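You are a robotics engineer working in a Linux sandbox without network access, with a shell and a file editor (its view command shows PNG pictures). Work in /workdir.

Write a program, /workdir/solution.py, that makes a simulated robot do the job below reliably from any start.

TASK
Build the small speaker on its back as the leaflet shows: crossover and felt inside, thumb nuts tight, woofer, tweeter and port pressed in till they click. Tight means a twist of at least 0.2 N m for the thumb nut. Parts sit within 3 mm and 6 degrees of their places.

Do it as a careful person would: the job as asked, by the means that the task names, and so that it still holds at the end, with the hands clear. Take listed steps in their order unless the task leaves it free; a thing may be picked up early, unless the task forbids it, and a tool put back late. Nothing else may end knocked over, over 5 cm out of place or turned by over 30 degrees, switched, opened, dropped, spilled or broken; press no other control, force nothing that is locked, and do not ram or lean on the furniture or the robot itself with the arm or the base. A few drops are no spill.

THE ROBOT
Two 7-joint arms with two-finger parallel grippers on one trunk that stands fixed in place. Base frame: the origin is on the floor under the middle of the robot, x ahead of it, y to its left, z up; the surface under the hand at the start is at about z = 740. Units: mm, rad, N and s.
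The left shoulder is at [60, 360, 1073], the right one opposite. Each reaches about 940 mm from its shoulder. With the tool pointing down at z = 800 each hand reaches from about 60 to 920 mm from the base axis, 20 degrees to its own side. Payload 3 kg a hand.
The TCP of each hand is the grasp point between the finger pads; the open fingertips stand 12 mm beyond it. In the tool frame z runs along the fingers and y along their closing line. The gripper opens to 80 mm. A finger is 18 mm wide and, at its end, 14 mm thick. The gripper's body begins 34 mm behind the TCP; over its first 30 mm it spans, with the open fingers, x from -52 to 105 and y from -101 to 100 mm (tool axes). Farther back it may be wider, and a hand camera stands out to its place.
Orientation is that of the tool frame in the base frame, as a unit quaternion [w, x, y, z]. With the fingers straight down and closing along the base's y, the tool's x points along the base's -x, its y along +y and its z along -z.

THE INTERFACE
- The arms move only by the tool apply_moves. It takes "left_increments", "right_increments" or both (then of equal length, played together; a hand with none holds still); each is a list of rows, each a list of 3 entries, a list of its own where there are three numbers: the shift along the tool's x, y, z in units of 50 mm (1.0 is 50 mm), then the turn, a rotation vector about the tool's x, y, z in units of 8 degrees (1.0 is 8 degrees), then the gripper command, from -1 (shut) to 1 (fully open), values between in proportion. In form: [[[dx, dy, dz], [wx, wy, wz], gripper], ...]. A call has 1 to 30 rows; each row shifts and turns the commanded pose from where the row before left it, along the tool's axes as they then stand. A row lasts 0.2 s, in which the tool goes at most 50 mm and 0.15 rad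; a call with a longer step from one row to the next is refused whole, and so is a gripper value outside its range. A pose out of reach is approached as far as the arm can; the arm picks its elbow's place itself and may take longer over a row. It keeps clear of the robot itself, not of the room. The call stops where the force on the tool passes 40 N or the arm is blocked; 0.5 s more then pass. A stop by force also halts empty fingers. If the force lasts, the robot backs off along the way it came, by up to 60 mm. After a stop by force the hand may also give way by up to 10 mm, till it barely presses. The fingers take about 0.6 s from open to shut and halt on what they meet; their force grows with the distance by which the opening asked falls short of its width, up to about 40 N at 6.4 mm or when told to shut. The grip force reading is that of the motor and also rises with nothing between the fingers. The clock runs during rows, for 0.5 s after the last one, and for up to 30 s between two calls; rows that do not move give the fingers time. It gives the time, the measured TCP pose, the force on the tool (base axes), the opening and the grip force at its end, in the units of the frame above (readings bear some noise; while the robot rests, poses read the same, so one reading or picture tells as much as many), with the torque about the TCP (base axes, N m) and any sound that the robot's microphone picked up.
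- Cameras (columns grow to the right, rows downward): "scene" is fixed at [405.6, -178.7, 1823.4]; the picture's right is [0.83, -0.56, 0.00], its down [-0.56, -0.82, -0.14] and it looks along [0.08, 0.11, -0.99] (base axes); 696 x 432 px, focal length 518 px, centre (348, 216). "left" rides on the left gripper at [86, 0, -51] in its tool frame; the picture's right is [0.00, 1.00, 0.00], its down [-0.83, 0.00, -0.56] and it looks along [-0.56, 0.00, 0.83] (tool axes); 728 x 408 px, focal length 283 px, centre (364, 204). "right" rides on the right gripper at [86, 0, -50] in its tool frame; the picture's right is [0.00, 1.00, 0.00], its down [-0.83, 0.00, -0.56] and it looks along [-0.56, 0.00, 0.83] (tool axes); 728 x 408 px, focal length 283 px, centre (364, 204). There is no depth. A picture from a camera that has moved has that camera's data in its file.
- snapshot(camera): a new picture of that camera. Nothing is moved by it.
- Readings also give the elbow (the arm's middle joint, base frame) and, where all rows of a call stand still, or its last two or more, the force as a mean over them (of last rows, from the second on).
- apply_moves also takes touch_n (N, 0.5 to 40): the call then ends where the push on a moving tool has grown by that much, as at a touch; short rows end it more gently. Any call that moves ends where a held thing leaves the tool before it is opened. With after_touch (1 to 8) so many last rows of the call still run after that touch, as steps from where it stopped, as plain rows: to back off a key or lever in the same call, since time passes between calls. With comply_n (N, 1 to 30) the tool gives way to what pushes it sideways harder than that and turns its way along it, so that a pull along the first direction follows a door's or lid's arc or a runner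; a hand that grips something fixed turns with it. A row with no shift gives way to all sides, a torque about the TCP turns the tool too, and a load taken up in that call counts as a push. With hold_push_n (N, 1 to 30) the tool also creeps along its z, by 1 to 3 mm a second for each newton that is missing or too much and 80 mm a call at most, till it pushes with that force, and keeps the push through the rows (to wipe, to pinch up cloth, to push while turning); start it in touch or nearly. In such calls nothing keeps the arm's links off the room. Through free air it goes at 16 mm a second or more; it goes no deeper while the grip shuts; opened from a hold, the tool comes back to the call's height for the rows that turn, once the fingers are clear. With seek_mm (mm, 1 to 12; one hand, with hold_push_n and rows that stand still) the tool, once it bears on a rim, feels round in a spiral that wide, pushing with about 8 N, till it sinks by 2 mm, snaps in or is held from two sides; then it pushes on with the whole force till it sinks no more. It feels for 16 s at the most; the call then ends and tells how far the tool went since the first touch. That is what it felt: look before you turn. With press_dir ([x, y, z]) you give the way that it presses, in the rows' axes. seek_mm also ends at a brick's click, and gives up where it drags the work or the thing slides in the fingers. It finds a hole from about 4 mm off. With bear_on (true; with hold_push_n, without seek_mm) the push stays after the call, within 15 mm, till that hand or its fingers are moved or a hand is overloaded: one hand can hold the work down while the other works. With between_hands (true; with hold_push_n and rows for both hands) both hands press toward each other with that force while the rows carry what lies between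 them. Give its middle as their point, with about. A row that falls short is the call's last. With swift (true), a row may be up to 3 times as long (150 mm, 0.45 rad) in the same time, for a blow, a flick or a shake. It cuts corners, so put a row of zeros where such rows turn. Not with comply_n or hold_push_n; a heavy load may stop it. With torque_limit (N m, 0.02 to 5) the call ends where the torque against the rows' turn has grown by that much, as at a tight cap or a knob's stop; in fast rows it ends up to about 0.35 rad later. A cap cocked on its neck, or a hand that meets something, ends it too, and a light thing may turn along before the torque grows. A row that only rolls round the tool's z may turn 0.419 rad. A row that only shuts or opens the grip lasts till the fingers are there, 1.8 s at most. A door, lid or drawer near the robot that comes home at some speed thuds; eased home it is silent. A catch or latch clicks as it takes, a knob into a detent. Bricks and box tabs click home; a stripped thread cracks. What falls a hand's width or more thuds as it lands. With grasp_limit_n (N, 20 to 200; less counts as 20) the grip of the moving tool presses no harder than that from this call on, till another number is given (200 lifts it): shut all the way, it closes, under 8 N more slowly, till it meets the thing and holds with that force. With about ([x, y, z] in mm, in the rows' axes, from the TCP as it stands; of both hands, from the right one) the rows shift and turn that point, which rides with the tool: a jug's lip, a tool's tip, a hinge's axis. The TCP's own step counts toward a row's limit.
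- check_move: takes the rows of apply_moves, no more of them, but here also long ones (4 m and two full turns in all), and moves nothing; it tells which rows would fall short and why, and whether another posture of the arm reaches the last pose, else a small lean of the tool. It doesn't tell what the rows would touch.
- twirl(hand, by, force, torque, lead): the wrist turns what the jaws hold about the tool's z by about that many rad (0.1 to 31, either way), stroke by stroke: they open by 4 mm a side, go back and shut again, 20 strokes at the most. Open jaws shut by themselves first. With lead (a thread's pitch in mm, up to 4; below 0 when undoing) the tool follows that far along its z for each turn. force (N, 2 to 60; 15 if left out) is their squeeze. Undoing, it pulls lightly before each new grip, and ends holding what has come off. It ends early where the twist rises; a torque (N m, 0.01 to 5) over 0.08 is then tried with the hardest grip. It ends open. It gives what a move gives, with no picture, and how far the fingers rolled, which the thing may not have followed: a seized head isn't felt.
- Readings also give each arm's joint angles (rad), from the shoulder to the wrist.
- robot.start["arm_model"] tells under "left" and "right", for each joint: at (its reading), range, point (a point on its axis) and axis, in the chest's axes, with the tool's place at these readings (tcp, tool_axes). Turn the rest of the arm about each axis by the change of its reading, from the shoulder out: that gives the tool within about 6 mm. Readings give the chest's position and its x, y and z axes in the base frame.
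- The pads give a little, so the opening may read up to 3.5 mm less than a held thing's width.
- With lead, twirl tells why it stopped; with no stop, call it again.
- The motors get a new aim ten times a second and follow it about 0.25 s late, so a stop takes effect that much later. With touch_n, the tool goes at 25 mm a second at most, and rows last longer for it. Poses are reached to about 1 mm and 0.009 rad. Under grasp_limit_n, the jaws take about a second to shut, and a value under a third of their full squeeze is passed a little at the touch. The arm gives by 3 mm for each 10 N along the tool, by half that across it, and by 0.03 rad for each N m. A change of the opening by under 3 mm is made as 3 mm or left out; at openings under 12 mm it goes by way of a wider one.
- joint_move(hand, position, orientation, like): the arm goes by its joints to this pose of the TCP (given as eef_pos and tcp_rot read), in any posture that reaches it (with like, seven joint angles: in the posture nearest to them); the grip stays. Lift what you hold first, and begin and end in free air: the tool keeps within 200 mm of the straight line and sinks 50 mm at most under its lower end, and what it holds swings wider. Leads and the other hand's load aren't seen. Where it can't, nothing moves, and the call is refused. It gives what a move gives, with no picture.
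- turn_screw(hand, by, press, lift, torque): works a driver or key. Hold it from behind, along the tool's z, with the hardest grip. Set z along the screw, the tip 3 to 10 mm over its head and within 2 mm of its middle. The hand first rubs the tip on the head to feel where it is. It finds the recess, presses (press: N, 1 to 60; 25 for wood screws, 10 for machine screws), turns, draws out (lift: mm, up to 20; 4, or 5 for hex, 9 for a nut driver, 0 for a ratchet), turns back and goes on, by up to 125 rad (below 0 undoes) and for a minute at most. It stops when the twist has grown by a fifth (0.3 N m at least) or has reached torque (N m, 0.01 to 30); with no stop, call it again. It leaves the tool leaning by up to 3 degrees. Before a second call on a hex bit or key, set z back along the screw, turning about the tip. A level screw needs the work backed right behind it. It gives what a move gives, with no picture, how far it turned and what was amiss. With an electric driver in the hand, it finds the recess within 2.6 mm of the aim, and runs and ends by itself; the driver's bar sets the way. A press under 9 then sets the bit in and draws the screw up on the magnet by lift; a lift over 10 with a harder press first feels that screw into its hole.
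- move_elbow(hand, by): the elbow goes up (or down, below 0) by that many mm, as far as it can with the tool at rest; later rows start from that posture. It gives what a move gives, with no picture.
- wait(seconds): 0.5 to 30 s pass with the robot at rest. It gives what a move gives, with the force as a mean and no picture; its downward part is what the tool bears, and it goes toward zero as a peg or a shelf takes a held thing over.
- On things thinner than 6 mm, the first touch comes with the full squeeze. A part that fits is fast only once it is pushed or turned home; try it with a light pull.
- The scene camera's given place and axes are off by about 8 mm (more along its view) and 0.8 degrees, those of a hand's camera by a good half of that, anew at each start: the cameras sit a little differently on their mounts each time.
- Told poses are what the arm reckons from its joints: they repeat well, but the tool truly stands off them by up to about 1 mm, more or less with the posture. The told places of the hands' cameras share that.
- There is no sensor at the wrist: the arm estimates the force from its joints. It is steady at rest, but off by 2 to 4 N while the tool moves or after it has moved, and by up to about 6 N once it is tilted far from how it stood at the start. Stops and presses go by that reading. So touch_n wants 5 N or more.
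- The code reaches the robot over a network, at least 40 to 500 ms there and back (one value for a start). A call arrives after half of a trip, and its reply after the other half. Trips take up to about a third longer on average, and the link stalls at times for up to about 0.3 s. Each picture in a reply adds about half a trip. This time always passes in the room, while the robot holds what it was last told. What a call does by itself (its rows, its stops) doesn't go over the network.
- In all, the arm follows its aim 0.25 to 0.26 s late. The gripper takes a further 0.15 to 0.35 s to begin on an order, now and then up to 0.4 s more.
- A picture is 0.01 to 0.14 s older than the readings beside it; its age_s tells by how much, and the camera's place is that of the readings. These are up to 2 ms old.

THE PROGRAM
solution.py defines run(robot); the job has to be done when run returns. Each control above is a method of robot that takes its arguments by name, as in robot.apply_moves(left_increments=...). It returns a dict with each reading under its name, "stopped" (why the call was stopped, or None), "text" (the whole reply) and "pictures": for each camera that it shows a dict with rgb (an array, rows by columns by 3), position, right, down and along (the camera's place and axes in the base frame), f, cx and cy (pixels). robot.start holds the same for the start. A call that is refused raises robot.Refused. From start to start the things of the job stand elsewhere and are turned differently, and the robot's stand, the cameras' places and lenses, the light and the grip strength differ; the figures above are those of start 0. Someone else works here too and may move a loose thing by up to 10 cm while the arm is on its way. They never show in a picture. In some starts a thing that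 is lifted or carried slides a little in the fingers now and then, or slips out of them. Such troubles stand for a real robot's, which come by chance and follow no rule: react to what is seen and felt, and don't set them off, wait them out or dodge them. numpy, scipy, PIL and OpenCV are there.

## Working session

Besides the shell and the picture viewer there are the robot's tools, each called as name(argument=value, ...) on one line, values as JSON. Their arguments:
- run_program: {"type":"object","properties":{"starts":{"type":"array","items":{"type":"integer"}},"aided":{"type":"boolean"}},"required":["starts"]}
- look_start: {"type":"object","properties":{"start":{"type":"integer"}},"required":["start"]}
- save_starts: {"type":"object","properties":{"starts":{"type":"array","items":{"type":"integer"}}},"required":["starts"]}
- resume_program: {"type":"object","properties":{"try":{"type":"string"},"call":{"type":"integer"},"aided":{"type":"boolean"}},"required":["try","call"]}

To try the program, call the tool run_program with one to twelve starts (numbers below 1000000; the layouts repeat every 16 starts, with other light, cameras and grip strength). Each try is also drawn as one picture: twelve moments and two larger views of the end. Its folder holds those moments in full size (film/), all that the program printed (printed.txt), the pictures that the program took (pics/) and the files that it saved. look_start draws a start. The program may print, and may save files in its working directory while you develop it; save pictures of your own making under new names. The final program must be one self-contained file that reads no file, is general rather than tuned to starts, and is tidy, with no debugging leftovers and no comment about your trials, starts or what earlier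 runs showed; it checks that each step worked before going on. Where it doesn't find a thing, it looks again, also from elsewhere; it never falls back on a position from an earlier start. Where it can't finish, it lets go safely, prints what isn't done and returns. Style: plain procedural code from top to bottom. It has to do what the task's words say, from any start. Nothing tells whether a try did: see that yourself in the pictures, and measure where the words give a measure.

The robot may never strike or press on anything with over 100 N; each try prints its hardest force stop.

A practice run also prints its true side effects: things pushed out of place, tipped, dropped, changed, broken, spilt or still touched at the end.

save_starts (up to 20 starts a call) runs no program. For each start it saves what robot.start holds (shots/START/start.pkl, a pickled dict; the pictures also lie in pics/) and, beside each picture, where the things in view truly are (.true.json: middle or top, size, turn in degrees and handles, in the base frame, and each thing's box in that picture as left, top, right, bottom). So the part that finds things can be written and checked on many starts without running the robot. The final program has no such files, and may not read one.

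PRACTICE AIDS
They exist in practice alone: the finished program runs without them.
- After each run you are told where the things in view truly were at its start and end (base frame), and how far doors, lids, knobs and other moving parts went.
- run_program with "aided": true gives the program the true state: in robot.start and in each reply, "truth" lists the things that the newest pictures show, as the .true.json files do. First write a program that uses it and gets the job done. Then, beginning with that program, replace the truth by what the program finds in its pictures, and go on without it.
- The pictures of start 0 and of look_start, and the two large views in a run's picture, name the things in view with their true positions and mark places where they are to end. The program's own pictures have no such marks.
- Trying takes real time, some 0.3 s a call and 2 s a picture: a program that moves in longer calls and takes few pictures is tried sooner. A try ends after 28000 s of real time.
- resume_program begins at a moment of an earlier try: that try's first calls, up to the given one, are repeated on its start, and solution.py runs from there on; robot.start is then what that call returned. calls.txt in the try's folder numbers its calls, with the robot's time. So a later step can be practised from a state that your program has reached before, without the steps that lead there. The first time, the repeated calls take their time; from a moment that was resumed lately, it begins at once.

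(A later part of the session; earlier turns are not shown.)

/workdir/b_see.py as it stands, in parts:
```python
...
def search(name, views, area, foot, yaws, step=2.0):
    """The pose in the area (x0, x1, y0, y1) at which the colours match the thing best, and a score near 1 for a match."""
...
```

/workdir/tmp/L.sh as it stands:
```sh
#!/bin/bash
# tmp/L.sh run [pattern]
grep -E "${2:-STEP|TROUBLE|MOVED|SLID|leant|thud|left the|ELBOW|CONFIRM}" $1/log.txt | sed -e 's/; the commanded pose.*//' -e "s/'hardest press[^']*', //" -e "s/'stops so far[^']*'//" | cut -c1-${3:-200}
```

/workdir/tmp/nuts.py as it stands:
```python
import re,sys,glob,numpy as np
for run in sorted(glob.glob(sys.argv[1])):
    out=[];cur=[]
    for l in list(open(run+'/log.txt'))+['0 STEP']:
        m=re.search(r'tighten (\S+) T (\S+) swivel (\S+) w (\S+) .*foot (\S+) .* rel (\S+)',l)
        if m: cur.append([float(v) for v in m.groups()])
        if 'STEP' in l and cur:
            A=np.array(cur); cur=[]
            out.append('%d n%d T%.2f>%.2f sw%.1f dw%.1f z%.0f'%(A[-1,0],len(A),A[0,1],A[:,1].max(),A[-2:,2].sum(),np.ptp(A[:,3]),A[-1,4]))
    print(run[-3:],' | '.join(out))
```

run_program(starts=[124,122,127,118,120,123,114], aided=true)

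```text
start 124: the program ran to its end; ended at 1103 s after 635 calls; force stops 0; side effects: none; picture: runs/037_start124/film.png
truly, at the start (base frame, mm): speaker cabinet middle [665.0, -125.0, 789.0], turned -90.0 degrees; crossover board middle [426.0, 12.0, 754.0], turned -139.0 degrees; felt block middle [568.0, 28.0, 753.0], turned -84.0 degrees; baffle board middle [699.0, -303.0, 766.0], turned -103.0 degrees; woofer middle [688.0, 95.0, 759.0], turned -50.0 degrees; tweeter middle [913.0, 114.0, 752.0], turned -144.0 degrees; port tube middle [772.0, 22.0, 758.0], turned 25.0 degrees; thumb nut middle [578.0, -309.0, 747.0], turned 80.0 degrees; thumb nut middle [496.0, -158.0, 747.0], turned 160.0 degrees; thumb nut middle [533.0, -308.0, 747.0], turned -164.0 degrees; thumb nut middle [469.0, -248.0, 747.0], turned 178.0 degrees; metal valve middle [703.0, 195.0, 779.0], turned -90.0 degrees; short glass valve middle [641.0, 255.0, 788.0], turned -90.0 degrees; transformer module middle [765.0, 195.0, 780.0], turned -90.0 degrees; tall glass valve middle [765.0, 255.0, 802.0], turned -90.0 degrees; transformer module middle [703.0, 255.0, 775.0], turned -90.0 degrees
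truly, at the end (base frame, mm): speaker cabinet middle [668.0, -109.0, 789.0], turned -104.0 degrees; baffle board middle [662.0, -107.0, 822.0], turned -104.0 degrees; woofer middle [620.0, -96.0, 816.0], turned -109.0 degrees; tweeter middle [719.0, -121.0, 823.0], turned -116.0 degrees; port tube middle [674.0, -110.0, 817.0], turned 56.0 degrees; thumb nut middle [593.0, -41.0, 834.0], turned -175.0 degrees; thumb nut middle [570.0, -133.0, 834.0], turned -152.0 degrees; thumb nut middle [754.0, -82.0, 834.0], turned -110.0 degrees; thumb nut middle [731.0, -173.0, 834.0], turned -150.0 degrees; baffle rest middle [678.0, -298.0, 751.0], turned -103.0 degrees; control knob middle [572.0, 325.0, 754.0], turned -90.0 degrees; control knob middle [572.0, 278.0, 754.0], turned -90.0 degrees; short glass valve middle [641.0, 255.0, 788.0], turned -90.0 degrees; control knob middle [572.0, 231.0, 754.0], turned -90.0 degrees; short glass valve middle [703.0, 315.0, 788.0], turned -90.0 degrees; lamp lens middle [572.0, 184.0, 754.0], turned -90.0 degrees
The speaker is built.

start 122: the program ran to its end; ended at 1137 s after 638 calls; force stops 0; side effects: none; picture: runs/037_start122/film.png
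truly, at the start (base frame, mm): speaker cabinet middle [625.0, -106.0, 789.0], turned -92.0 degrees; crossover board middle [585.0, 150.0, 754.0], turned 95.0 degrees; felt block middle [698.0, 158.0, 753.0], turned -79.0 degrees; baffle board middle [665.0, -315.0, 766.0], turned -79.0 degrees; woofer middle [670.0, 41.0, 759.0], turned 155.0 degrees; tweeter middle [761.0, 78.0, 752.0], turned 81.0 degrees; port tube middle [468.0, 69.0, 758.0], turned 83.0 degrees; thumb nut middle [471.0, -20.0, 747.0], turned 2.0 degrees; thumb nut middle [761.0, 1.0, 747.0], turned 86.0 degrees; thumb nut middle [532.0, -206.0, 747.0], turned -21.0 degrees; thumb nut middle [446.0, -291.0, 747.0], turned -73.0 degrees; baffle rest middle [643.0, -319.0, 751.0], turned -79.0 degrees; short glass valve middle [641.0, 305.0, 788.0], turned -90.0 degrees; metal valve middle [703.0, 245.0, 779.0], turned -90.0 degrees; transformer module middle [703.0, 305.0, 775.0], turned -90.0 degrees; tall glass valve middle [765.0, 305.0, 802.0], turned -90.0 degrees
truly, at the end (base frame, mm): speaker cabinet middle [627.0, -100.0, 789.0], turned -113.0 degrees; baffle board middle [620.0, -99.0, 822.0], turned -113.0 degrees; woofer middle [580.0, -82.0, 816.0], turned -152.0 degrees; tweeter middle [674.0, -121.0, 823.0], turned 28.0 degrees; port tube middle [631.0, -103.0, 817.0], turned 30.0 degrees; thumb nut middle [563.0, -23.0, 834.0], turned 72.0 degrees; thumb nut middle [716.0, -87.0, 834.0], turned 141.0 degrees; thumb nut middle [526.0, -109.0, 834.0], turned -12.0 degrees; thumb nut middle [679.0, -173.0, 834.0], turned -37.0 degrees; baffle rest middle [643.0, -319.0, 751.0], turned -79.0 degrees; control knob middle [572.0, 375.0, 754.0], turned -90.0 degrees; control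 knob middle [572.0, 328.0, 754.0], turned -90.0 degrees; short glass valve middle [641.0, 305.0, 788.0], turned -90.0 degrees; control knob middle [572.0, 281.0, 754.0], turned -90.0 degrees; lamp lens middle [572.0, 234.0, 754.0], turned -90.0 degrees; short glass valve middle [703.0, 365.0, 788.0], turned -90.0 degrees
The speaker is built.

start 127: the program ran to its end; ended at 1302 s after 731 calls; force stops 0; side effects: none; picture: runs/037_start127/film.png
truly, at the start (base frame, mm): speaker cabinet middle [740.0, -143.0, 789.0], turned -98.0 degrees; crossover board middle [533.0, -210.0, 754.0], turned -124.0 degrees; felt block middle [825.0, -6.0, 753.0], turned -81.0 degrees; baffle board middle [693.0, -318.0, 766.0], turned -87.0 degrees; woofer middle [501.0, 18.0, 759.0], turned 66.0 degrees; tweeter middle [741.0, -10.0, 752.0], turned 73.0 degrees; port tube middle [781.0, 99.0, 758.0], turned -73.0 degrees; thumb nut middle [550.0, -102.0, 747.0], turned 89.0 degrees; thumb nut middle [656.0, 66.0, 747.0], turned 50.0 degrees; thumb nut middle [518.0, -344.0, 747.0], turned 22.0 degrees; thumb nut middle [693.0, -444.0, 747.0], turned 131.0 degrees; lamp lens middle [622.0, 184.0, 754.0], turned -90.0 degrees; short glass valve middle [691.0, 255.0, 788.0], turned -90.0 degrees; control knob middle [622.0, 231.0, 754.0], turned -90.0 degrees; control knob middle [622.0, 278.0, 754.0], turned -90.0 degrees; metal valve middle [753.0, 195.0, 779.0], turned -90.0 degrees
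truly, at the end (base frame, mm): speaker cabinet middle [715.0, -136.0, 789.0], turned -107.0 degrees; crossover board middle [754.0, -148.0, 770.0], turned -107.0 degrees; felt block middle [668.0, -123.0, 765.0], turned 74.0 degrees; baffle board middle [710.0, -134.0, 822.0], turned -107.0 degrees; woofer middle [501.0, 18.0, 759.0], turned 66.0 degrees; tweeter middle [741.0, -10.0, 752.0], turned 73.0 degrees; port tube middle [847.0, 50.0, 758.0], turned -82.0 degrees; thumb nut middle [617.0, -156.0, 834.0], turned 161.0 degrees; thumb nut middle [776.0, -203.0, 834.0], turned 83.0 degrees; thumb nut middle [644.0, -66.0, 834.0], turned 84.0 degrees; thumb nut middle [803.0, -113.0, 834.0], turned -160.0 degrees; baffle rest middle [671.0, -320.0, 751.0], turned -87.0 degrees; control knob middle [622.0, 325.0, 754.0], turned -90.0 degrees; control knob middle [622.0, 278.0, 754.0], turned -90.0 degrees; control knob middle [622.0, 231.0, 754.0], turned -90.0 degrees; short glass valve middle [691.0, 255.0, 788.0], turned -90.0 degrees
felt: the felt sits badly in the fingers
felt: the right hand did not get through: stopped in row 6 (right hand): the held thing left the tool; the commanded pose is now the measured one
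thumb nut 1: a move of the right hand ended early: stopped in row 5 (right hand): the held thing left the tool; the commanded pose is now the measured one
port: the port is not where it was
port: the left hand did not get through: out of reach
port: a move of the left hand ended early: out of reach
port: a move of the left hand ended early: out of reach
port: a move of the left hand ended early: out of reach
port: a move of the left hand ended early: out of reach
port: a move of the left hand ended early: out of reach
port: a move of the left hand ended early: out of reach
port: a move of the left hand ended early: out of reach
port: a move of the left hand ended early: out of reach
Not done: port, woofer, tweeter

start 118: the program ran to its end; ended at 1246 s after 727 calls; force stops 0; side effects: none; picture: runs/037_start118/film.png
truly, at the start (base frame, mm): speaker cabinet middle [790.0, -118.0, 789.0], turned 86.0 degrees; crossover board middle [528.0, -49.0, 754.0], turned 139.0 degrees; felt block middle [834.0, 54.0, 753.0], turned -97.0 degrees; baffle board middle [805.0, -268.0, 766.0], turned -88.0 degrees; woofer middle [744.0, 23.0, 759.0], turned -22.0 degrees; tweeter middle [700.0, 151.0, 752.0], turned -58.0 degrees; port tube middle [619.0, 144.0, 758.0], turned -52.0 degrees; thumb nut middle [580.0, -245.0, 747.0], turned -152.0 degrees; thumb nut middle [774.0, 138.0, 747.0], turned -167.0 degrees; thumb nut middle [801.0, -409.0, 747.0], turned 164.0 degrees; thumb nut middle [619.0, -4.0, 747.0], turned 92.0 degrees; short glass valve middle [741.0, 305.0, 788.0], turned -90.0 degrees; lamp lens middle [672.0, 234.0, 754.0], turned -90.0 degrees; control knob middle [672.0, 281.0, 754.0], turned -90.0 degrees; metal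 valve middle [803.0, 245.0, 779.0], turned -90.0 degrees; control knob middle [672.0, 328.0, 754.0], turned -90.0 degrees
truly, at the end (base frame, mm): speaker cabinet middle [680.0, -119.0, 789.0], turned 81.0 degrees; baffle board middle [686.0, -119.0, 822.0], turned 81.0 degrees; woofer middle [729.0, -127.0, 816.0], turned 34.0 degrees; tweeter middle [628.0, -110.0, 823.0], turned -72.0 degrees; port tube middle [674.0, -118.0, 817.0], turned -102.0 degrees; thumb nut middle [597.0, -153.0, 834.0], turned -113.0 degrees; thumb nut middle [775.0, -86.0, 834.0], turned -125.0 degrees; thumb nut middle [611.0, -60.0, 834.0], turned -128.0 degrees; thumb nut middle [761.0, -179.0, 834.0], turned 113.0 degrees; baffle rest middle [784.0, -269.0, 751.0], turned -88.0 degrees; control knob middle [672.0, 375.0, 754.0], turned -90.0 degrees; control knob middle [672.0, 328.0, 754.0], turned -90.0 degrees; control knob middle [672.0, 281.0, 754.0], turned -90.0 degrees; lamp lens middle [672.0, 234.0, 754.0], turned -90.0 degrees; short glass valve middle [741.0, 305.0, 788.0], turned -90.0 degrees
felt: the felt is not where it was
The speaker is built.

start 120: the program ran to its end; ended at 1491 s after 819 calls; force stops 0; side effects: none; picture: runs/037_start120/film.png
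truly, at the start (base frame, mm): speaker cabinet middle [700.0, -159.0, 789.0], turned -93.0 degrees; crossover board middle [655.0, 103.0, 754.0], turned -5.0 degrees; felt block middle [783.0, 0.0, 753.0], turned -155.0 degrees; baffle board middle [750.0, -360.0, 766.0], turned -115.0 degrees; woofer middle [481.0, -56.0, 759.0], turned -161.0 degrees; tweeter middle [561.0, 32.0, 752.0], turned -66.0 degrees; port tube middle [772.0, 95.0, 758.0], turned 122.0 degrees; thumb nut middle [544.0, -174.0, 747.0], turned 71.0 degrees; thumb nut middle [674.0, 7.0, 747.0], turned -90.0 degrees; thumb nut middle [572.0, -402.0, 747.0], turned 43.0 degrees; thumb nut middle [587.0, -258.0, 747.0], turned -76.0 degrees; lamp lens middle [622.0, 184.0, 754.0], turned -90.0 degrees; control knob middle [622.0, 231.0, 754.0], turned -90.0 degrees; short glass valve middle [691.0, 255.0, 788.0], turned -90.0 degrees; control knob middle [622.0, 278.0, 754.0], turned -90.0 degrees; control knob middle [622.0, 325.0, 754.0], turned -90.0 degrees
truly, at the end (base frame, mm): speaker cabinet middle [698.0, -158.0, 789.0], turned -95.0 degrees; baffle board middle [692.0, -157.0, 822.0], turned -95.0 degrees; woofer middle [648.0, -153.0, 816.0], turned 159.0 degrees; tweeter middle [750.0, -162.0, 823.0], turned -108.0 degrees; port tube middle [704.0, -158.0, 817.0], turned 102.0 degrees; thumb nut middle [605.0, -197.0, 834.0], turned 165.0 degrees; thumb nut middle [614.0, -103.0, 834.0], turned 26.0 degrees; thumb nut middle [770.0, -212.0, 834.0], turned 119.0 degrees; thumb nut middle [779.0, -119.0, 834.0], turned -1.0 degrees; baffle rest middle [731.0, -351.0, 751.0], turned -115.0 degrees; control knob middle [622.0, 325.0, 754.0], turned -90.0 degrees; control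 knob middle [622.0, 278.0, 754.0], turned -90.0 degrees; control knob middle [622.0, 231.0, 754.0], turned -90.0 degrees; short glass valve middle [691.0, 255.0, 788.0], turned -90.0 degrees; lamp lens middle [622.0, 184.0, 754.0], turned -90.0 degrees; short glass valve middle [753.0, 315.0, 788.0], turned -90.0 degrees
thumb nut 3: the right hand did not get through: stopped in row 7 (right hand): the held thing left the tool; the commanded pose is now the measured one
thumb nut 3: the nut sits badly in the fingers
thumb nut 4: the nut sits badly in the fingers
thumb nut 4: the nut is not where it was
The speaker is built.

start 123: the program ran to its end; ended at 1726 s after 885 calls; force stops 0; side effects: none; picture: runs/037_start123/film.png
truly, at the start (base frame, mm): speaker cabinet middle [678.0, -108.0, 789.0], turned -81.0 degrees; crossover board middle [403.0, -85.0, 754.0], turned 166.0 degrees; felt block middle [770.0, 89.0, 753.0], turned -96.0 degrees; baffle board middle [705.0, -292.0, 766.0], turned -87.0 degrees; woofer middle [672.0, 62.0, 759.0], turned 23.0 degrees; tweeter middle [584.0, 88.0, 752.0], turned -22.0 degrees; port tube middle [485.0, -97.0, 758.0], turned -165.0 degrees; thumb nut middle [693.0, 138.0, 747.0], turned -69.0 degrees; thumb nut middle [523.0, 72.0, 747.0], turned -106.0 degrees; thumb nut middle [481.0, -41.0, 747.0], turned -146.0 degrees; thumb nut middle [554.0, -289.0, 747.0], turned -41.0 degrees; short glass valve middle [641.0, 305.0, 788.0], turned -90.0 degrees; baffle rest middle [683.0, -293.0, 751.0], turned -87.0 degrees; metal valve middle [703.0, 245.0, 779.0], turned -90.0 degrees; lamp lens middle [572.0, 234.0, 754.0], turned -90.0 degrees; control knob middle [572.0, 281.0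, 754.0], turned -90.0 degrees
truly, at the end (base frame, mm): speaker cabinet middle [677.0, -107.0, 789.0], turned -84.0 degrees; baffle board middle [670.0, -107.0, 822.0], turned -84.0 degrees; woofer middle [626.0, -112.0, 816.0], turned -11.0 degrees; tweeter middle [728.0, -101.0, 823.0], turned -52.0 degrees; port tube middle [682.0, -106.0, 817.0], turned 171.0 degrees; thumb nut middle [593.0, -163.0, 834.0], turned -119.0 degrees; thumb nut middle [583.0, -70.0, 834.0], turned -123.0 degrees; thumb nut middle [748.0, -52.0, 834.0], turned 177.0 degrees; thumb nut middle [758.0, -145.0, 834.0], turned 11.0 degrees; baffle rest middle [683.0, -293.0, 751.0], turned -87.0 degrees; control knob middle [572.0, 375.0, 754.0], turned -90.0 degrees; control knob middle [572.0, 328.0, 754.0], turned -90.0 degrees; short glass valve middle [641.0, 305.0, 788.0], turned -90.0 degrees; control knob middle [572.0, 281.0, 754.0], turned -90.0 degrees; lamp lens middle [572.0, 234.0, 754.0], turned -90.0 degrees; short glass valve middle [703.0, 365.0, 788.0], turned -90.0 degrees
crossover: the crossover slid in the fingers
felt: the felt sits badly in the fingers
felt: the right elbow met something
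thumb nut 1: the nut sits badly in the fingers
thumb nut 1: the nut sits badly in the fingers
thumb nut 1: a move of the right hand ended early: stopped in row 8 (right hand): the held thing left the tool; the commanded pose is now the measured one
thumb nut 4: a move of the left hand ended early: stopped in row 4 (left hand): the held thing left the tool; the commanded pose is now the measured one
The speaker is built.

start 114: the program ran to its end; ended at 1633 s after 900 calls; force stops 0; side effects: none; picture: runs/037_start114/film.png
truly, at the start (base frame, mm): speaker cabinet middle [648.0, -95.0, 789.0], turned -93.0 degrees; crossover board middle [455.0, -1.0, 754.0], turned -101.0 degrees; felt block middle [764.0, 30.0, 753.0], turned -78.0 degrees; baffle board middle [633.0, -276.0, 766.0], turned -89.0 degrees; woofer middle [524.0, 130.0, 759.0], turned 177.0 degrees; tweeter middle [725.0, 124.0, 752.0], turned -107.0 degrees; port tube middle [602.0, 100.0, 758.0], turned 158.0 degrees; thumb nut middle [663.0, 9.0, 747.0], turned -78.0 degrees; thumb nut middle [668.0, 89.0, 747.0], turned -166.0 degrees; thumb nut middle [786.0, -200.0, 747.0], turned -159.0 degrees; thumb nut middle [459.0, -103.0, 747.0], turned -42.0 degrees; lamp lens middle [572.0, 234.0, 754.0], turned -90.0 degrees; short glass valve middle [641.0, 305.0, 788.0], turned -90.0 degrees; control knob middle [572.0, 281.0, 754.0], turned -90.0 degrees; control knob middle [572.0, 328.0, 754.0], turned -90.0 degrees; metal valve middle [703.0, 245.0, 779.0], turned -90.0 degrees
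truly, at the end (base frame, mm): speaker cabinet middle [646.0, -95.0, 789.0], turned -95.0 degrees; baffle board middle [639.0, -94.0, 822.0], turned -95.0 degrees; woofer middle [596.0, -91.0, 816.0], turned 127.0 degrees; tweeter middle [697.0, -99.0, 823.0], turned 88.0 degrees; port tube middle [651.0, -95.0, 817.0], turned 113.0 degrees; thumb nut middle [553.0, -135.0, 834.0], turned -15.0 degrees; thumb nut middle [719.0, -149.0, 834.0], turned -135.0 degrees; thumb nut middle [727.0, -55.0, 834.0], turned -91.0 degrees; thumb nut middle [561.0, -41.0, 834.0], turned -8.0 degrees; baffle rest middle [612.0, -277.0, 751.0], turned -89.0 degrees; control knob middle [572.0, 375.0, 754.0], turned -90.0 degrees; control knob middle [572.0, 328.0, 754.0], turned -90.0 degrees; short glass valve middle [641.0, 305.0, 788.0], turned -90.0 degrees; control knob middle [572.0, 281.0, 754.0], turned -90.0 degrees; lamp lens middle [572.0, 234.0, 754.0], turned -90.0 degrees; short glass valve middle [703.0, 365.0, 788.0], turned -90.0 degrees
crossover: a move of the right hand ended early: stopped in row 4 (right hand): the held thing left the tool; the commanded pose is now the measured one
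crossover: the crossover is not where it was
thumb nut 4: a move of the left hand ended early: stopped in row 5 (left hand): the held thing left the tool; the commanded pose is now the measured one
tweeter: a move of the right hand ended early: stopped in row 6 (right hand): the held thing left the tool; the commanded pose is now the measured one
tweeter: the tweeter slipped out
The speaker is built.
```

```bash
cd /workdir && tmp/L.sh runs/037_start127 "TROUBLE port|stock port|hover" 170 | tail -14 | head -6; grep "out of reach" runs/037_start127/trace.txt | head -2 | sed -e 's/ F .* elb/ elb/' | cut -c1-420; echo; grep -B3 -A3 "joint.*stopped" runs/037_start123/trace.txt | sed -e 's/ F .* elb/ elb/' | cut -c1-330; echo; tmp/L.sh runs/037_start114 "STEP tweeter|TROUBLE tweeter|EXAMINE tweeter|relocate tweeter|picked tweeter|put down tweeter" 170; python tmp/nuts.py 'runs/037*'
```

```text
1079.9 hover right [ 616.4 -156.1  890.   100.     0.     0. ] 1 err [ 0.6 -0.4 -0.2  0.2  0.2  0. ] elbow [239.8, -302.0, 1340.2]
1236.0 hover left [782.1  97.8 776.2 -49.7  -2.    2.4] 1 err [-0.9 -1.1  1.1 -0.2  0.1 -0.1] elbow [350.0, 267.0, 1192.0]
1240.8 TROUBLE port the port is not where it was
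1269.5 stock port [848.  50. 740.   0.   0.   0.] 0.85 [1. 0. 0. 0.] tilt 0
1279.8 hover right [ 685.4 -126.9  960.   -16.3   -0.    -0. ] 1 err [ 0.   0.5 -0.1 -0.4 -0.2 -0.1] elbow [268.2, -297.0, 1316.1]
1289.3 TROUBLE port the left hand did not get through: out of reach
1289.3 left 15 {} [824.8 103.9 911.4 -82.1   0.1  -0.1] elb [369.0, 258.1, 1096.0] [0.291, 1.246, 0.11, 0.482, -0.103, 1.414, -1.093] None ['left hand out of reach, approached as far as the arm can: row 15 (row 15: the arm is stretched; short by 26.0 mm and 0.07 rad)']
1290.5 left 4 {} [823.1 104.8 943.5 -82.5   0.3  -0.2] elb [367.9, 258.1, 1110.8] [0.309, 1.199, 0.044, 0.483, -0.04, 1.452, -1.11] None ['left hand out of reach, approached as far as the arm can: row 2 (row 2: the arm is stretched; short by 32.0 mm and 0.0 rad)']

 267.5 right 3 {} [ 627.2 -116.9  881.     8.9    0.    -0.2] elb [258.0, -282.1, 1321.0] [0.358, 0.456, 0.051, 1.962, -0.038, 0.726, 0.276] None []
 268.4 right 1 {} [ 627.1 -116.8  900.     8.8    0.    -0.2] elb [249.9, -285.0, 1328.0] [0.356, 0.421, 0.052, 1.958, -0.035, 0.764, 0.276] None []
 272.4 right 9 {} [444.5 139.3 899.8  53.3   0.1   0.1] elb [218.1, -213.0, 1318.1] [0.639, 0.473, 0.297, 1.902, -0.188, 0.791, 0.106] None []
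 273.2 right 0 joint [444.6 139.9 900.5  53.2   0.1   0.1] elb [218.1, -213.0, 1318.1] [0.637, 0.473, 0.297, 1.901, -0.187, 0.792, 0.106] stopped (right hand): the held thing left the tool; the commanded pose is now the measured one ['heard: thud', 'stopped (right hand): the held thing left the tool; the commanded pose is now th
 274.6 right 3 {} [444.6 139.9 900.4  53.2   0.1   0.1] elb [218.1, -213.0, 1318.1] [0.637, 0.473, 0.297, 1.901, -0.187, 0.792, 0.106] None []
 278.8 right 17 {} [ 569.9 -371.2 1028.7    0.    -0.2    0.1] elb [123.1, -363.2, 1393.1] [0.087, -0.061, -0.108, 2.255, -0.007, 0.951, -0.017] None []
 280.2 left 1 {} [ 429.8  380.6 1040.5   -0.1   -0.2    0.1] elb [-23.9, 364.1, 1389.2] [0.0, -0.515, -0.054, 2.663, -0.033, 0.997, -0.03] None []

1191.6 STEP tweeter
1191.6 relocate tweeter [724. 126. 740.   0.   0.   0.]  11.0 left [724.  126.  764.  -36.3  -0.1   0.1] 13.3
1213.8 picked tweeter left [725.8 123.5 764.  -36.3  -0.1   0.1] err [-0.3  1.   0.5  0.1 -0.1 -0.2] width 40.9 [-2.8, -0.2, 0.4]
1225.7 put down tweeter [655.   95.  764.1 -36.3  -0.1   0.1] z 764.1 [-1.0, -0.2, 1.0]
1246.7 picked tweeter right [656.7  95.9 770.   35.   -0.   -0. ] err [ 0.1 -0.9 -0.3  0.  -0.1  0.1] width 40.6 [-2.2, -1.4, -1.0]
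1248.8 TROUBLE tweeter a move of the right hand ended early: stopped in row 6 (right hand): the held thing left the tool
1298.5 EXAMINE tweeter [636.4 176.7 764.9   0.  179.8   1.2] [-0.7  0.7  0.9 -0. ] tilt 180
1298.5 relocate tweeter [636.4 176.7 764.9   0.  179.8   1.2] CRAMPED 9.4 right [636.1 175.6 757.6  78.3   2.8  13.4] 13.3
1324.4 picked tweeter right [636.1 175.6 757.6  78.3   2.8  13.4] err [ 0.3 -1.3 -0.6  0.  -0.2  0.1] width 40.6 [-1.7, 2.3, -1.4]
1339.6 put down tweeter [609.2  94.2 756.5  48.3   9.1  10.2] z 757.0 [-4.5, 0.5, -1.2]
1353.9 EXAMINE tweeter [608.7  95.2 764.7   0.  180.1   1.2] [-0.3  1.2  0.7  0. ] tilt 180
1353.9 relocate tweeter [608.7  95.2 764.7   0.  180.1   1.2]  2.8 left [606.3  95.2 757.9   0.6  25.5   0.2] 16.2
1386.2 picked tweeter left [606.3  95.2 757.9   0.6  25.5   0.2] err [ 0.1  0.2  0.6 -0.1  0.1  0.2] width 40.2 [-0.1, -1.8, 2.2]
1404.2 put down tweeter [588.2  95.  766.8   0.6 -50.5  -0.3] z 767.0 [-4.7, 1.8, -0.4]
1424.2 EXAMINE tweeter [606.9  92.8 754.2   0.   67.   17.9] [0.1 0.9 0.4 0. ] tilt 68
1424.2 relocate tweeter [606.9  92.8 754.2   0.   67.   17.9]  6.9 right [585.8  88.  766.4  22.7  30.9  -0.3] 16.2
1450.7 picked tweeter right [585.8  88.  766.4  22.7  30.9  -0.3] err [-0.5 -1.5 -0.6 -0.2  0.3 -0.1] width 40.9 [-1.7, 2.2, -0.7]
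1467.5 put down tweeter [492.   82.1 764.8  42.6 -28.5 -26.3] z 761.7910775003904 [-1.9, 0.1, -1.1]
1467.5 TROUBLE tweeter the tweeter slipped out
1522.9 EXAMINE tweeter [429.5  89.5 764.6   0.  179.3   2.7] [0.3 0.5 0.6 0. ] tilt 180
1522.9 relocate tweeter [429.5  89.5 764.6   0.  179.3   2.7]  2.8 right [426.8  89.5 757.6   1.   25.8   0.4] 18.8
1550.7 picked tweeter right [426.8  89.5 757.6   1.   25.8   0.4] err [ 0.7  0.   0.7 -0.1 -0.1  0. ] width 40.2 [-0.4, 0.2, -1.0]
1570.3 put down tweeter [425.2  75.1 766.9  46.  -35.  -36. ] z 767.9 [-2.2, 1.1, 2.0]
1585.3 EXAMINE tweeter [451.7 100.9 740.    0.    0.    0. ] [ 0.7  0.9  0.  -0. ] tilt 0
1585.3 STEP tweeter
1609.2 picked tweeter right [451.5 100.8 770.   50.   -0.   -0. ] err [ 0.5 -0.   0.1  0.2 -0.   0.1] width 40.9 [-3.4, 0.0, -0.2]
114 2205 n18 T-0.07>0.51 sw0.0 dw1.0 z827 | 2215 n20 T-0.09>0.41 sw0.0 dw1.3 z827 | 2205 n18 T0.09>0.46 sw0.0 dw1.0 z827 | 2220 n21 T0.04>0.54 sw0.0 dw1.0 z827
118 2190 n15 T0.13>0.54 sw1.5 dw0.7 z827 | 2220 n21 T-0.05>0.44 sw0.0 dw0.7 z827 | 2225 n22 T0.00>0.55 sw0.0 dw0.9 z827 | 2190 n15 T0.05>0.53 sw0.0 dw0.7 z827
120 2215 n20 T0.05>0.35 sw1.0 dw0.8 z827 | 2220 n21 T-0.03>0.47 sw0.5 dw1.0 z827 | 2205 n18 T-0.18>0.44 sw0.5 dw1.2 z827 | 2215 n20 T-0.08>0.71 sw0.0 dw0.8 z827
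122 2220 n21 T-0.05>0.39 sw6.0 dw0.0 z827 | 2205 n18 T-0.20>0.38 sw4.0 dw0.0 z827 | 2185 n14 T-0.07>0.26 sw5.0 dw0.0 z827 | 2215 n20 T0.02>0.48 sw1.5 dw1.2 z827
123 2190 n15 T0.00>0.74 sw1.0 dw0.9 z827 | 2190 n15 T0.01>0.55 sw1.0 dw1.1 z827 | 2205 n18 T0.17>0.57 sw0.5 dw0.9 z827 | 2185 n14 T0.07>0.47 sw0.0 dw0.7 z827
124 2205 n18 T-0.06>0.51 sw5.0 dw0.4 z827 | 2135 n4 T0.01>0.03 sw3.5 dw0.0 z827 | 2215 n20 T0.03>0.36 sw6.0 dw0.0 z827 | 2220 n21 T0.10>0.53 sw0.0 dw1.0 z827
127 2205 n18 T-0.07>0.53 sw1.0 dw0.9 z827 | 2205 n18 T0.04>0.38 sw0.5 dw1.2 z827 | 2230 n23 T0.20>0.59 sw1.0 dw1.2 z827 | 2225 n22 T-0.03>0.53 sw0.0 dw1.2 z827
```

```bash
cd /workdir && awk '/STEP thumb nut 2/{p=1} /STEP thumb nut 3/{p=0} p' runs/037_start124/log.txt | grep -E "screw|stroke|tighten|pic" | tail -14 | cut -c1-190; cat runs/02[68]*/log.txt runs/03*/log.txt | grep " tighten " | python -c "
import sys,re,numpy as np,collections
A=[]
for l in sys.stdin:
    m=re.search(r'tighten (\S+) T (\S+) swivel (\S+) w (\S+) .*foot (\S+) .* yaw (\S+) . rel (\S+)',l)
    if m: A.append([float(v) for v in m.groups()])
A=np.array(A); ok=np.r_[False,np.diff(A[:,0])==5]; d=-np.r_[0,np.diff(A[:,5])]
e=(A[:,2]-d)[ok]; print(len(e),sorted(collections.Counter(e).items()))
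print(A[ok&(abs(A[:,2]-d)>1.4)][:,[0,1,2]])
"
```

```text
 484.4 stroke 1620 [-0.13, 0.37, 0.0] [1.9, 0.4, 2.1] 22.4 nut [ 0.2 -0.4] foot 828.0 | baffle [667.0, -116.0] yaw -96.0 | rel 84.0
 491.0 stroke 1755 [-0.19, 0.29, 0.03] [2.6, 0.6, 0.9] 22.8 nut [-0.1  0.5] foot 828.0 | baffle [668.0, -116.0] yaw -96.0 | rel -51.0
 498.1 stroke 1890 [-0.27, 0.31, 0.0] [2.1, 0.9, 4.7] 22.8 nut [ 0.4 -0.2] foot 828.0 | baffle [667.0, -116.0] yaw -96.0 | rel 173.0
 505.4 stroke 2025 [-0.42, 0.31, 0.1] [0.9, 5.0, 1.6] 22.8 nut [ 0.2 -0.5] foot 828.0 | baffle [668.0, -116.0] yaw -96.0 | rel 38.0
 511.3 stroke 2115 [-0.25, 0.15, 0.04] [1.1, 2.0, 0.9] 22.8 nut [ 0.2 -0.3] foot 827.0 | baffle [668.0, -115.0] yaw -96.0 | rel -52.0
 512.7    pic 48 right [590.2 -61.3 842.8  10.    0.    0. ]
 514.0    pic 49 right [590.2 -61.3 842.8   5.    0.    0. ]
 514.0   tighten 2120.0 T 0.01 swivel 0.5 w 22.4 nut [ 0.2 -0.3] foot 827.0 | baffle [668.0, -115.0] yaw -96.0 | rel -57.0
 515.3    pic 50 right [590.2 -61.3 842.8   0.    0.    0. ]
 515.3   tighten 2125.0 T 0.03 swivel 0.0 w 22.4 nut [ 0.2 -0.4] foot 827.0 | baffle [668.0, -115.0] yaw -96.0 | rel -62.0
 517.4    pic 51 right [590.2 -61.3 842.8  -5.    0.    0. ]
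 517.4   tighten 2130.0 T 0.00 swivel 0.5 w 22.4 nut [ 0.3 -0.3] foot 827.0 | baffle [668.0, -116.0] yaw -96.0 | rel -67.0
 518.7    pic 52 right [590.2 -61.3 842.8 -10.    0.    0. ]
 518.7   tighten 2135.0 T -0.03 swivel 3.0 w 22.4 nut [ 0.3 -0.2] foot 827.0 | baffle [667.0, -116.0] yaw -96.0 | rel -72.0
2264 [(np.float64(-1.5), 5), (np.float64(-1.0), 49), (np.float64(-0.5), 130), (np.float64(0.0), 1474), (np.float64(0.5), 541), (np.float64(1.0), 51), (np.float64(1.5), 11), (np.float64(2.0), 2), (np.float64(3.0), 1)]
[[ 2.130e+03  7.000e-02  5.000e-01]
 [ 2.150e+03 -1.100e-01  5.000e-01]
 [ 2.165e+03  1.500e-01  5.000e-01]
 [ 2.190e+03  1.000e-01  1.500e+00]
 [ 2.175e+03  1.400e-01  1.500e+00]
 [ 2.180e+03  4.000e-01  2.500e+00]
 [ 2.130e+03  1.800e-01 -5.000e-01]
 [ 2.150e+03  1.800e-01  5.000e-01]
 [ 2.165e+03  2.700e-01 -5.000e-01]
 [ 2.140e+03 -2.000e-01  5.000e-01]
 [ 2.150e+03  1.000e-02  5.000e-01]
 [ 2.185e+03  4.600e-01  2.000e+00]
 [ 2.200e+03  5.300e-01  5.000e-01]
 [ 2.150e+03  1.000e-01  1.500e+00]
 [ 2.180e+03  6.000e-02  5.000e-01]
 [ 2.200e+03  5.100e-01  1.500e+00]
 [ 2.135e+03 -3.000e-02  3.000e+00]
 [ 2.205e+03  3.800e-01 -5.000e-01]
 [ 2.145e+03 -3.000e-02  1.000e+00]]
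```

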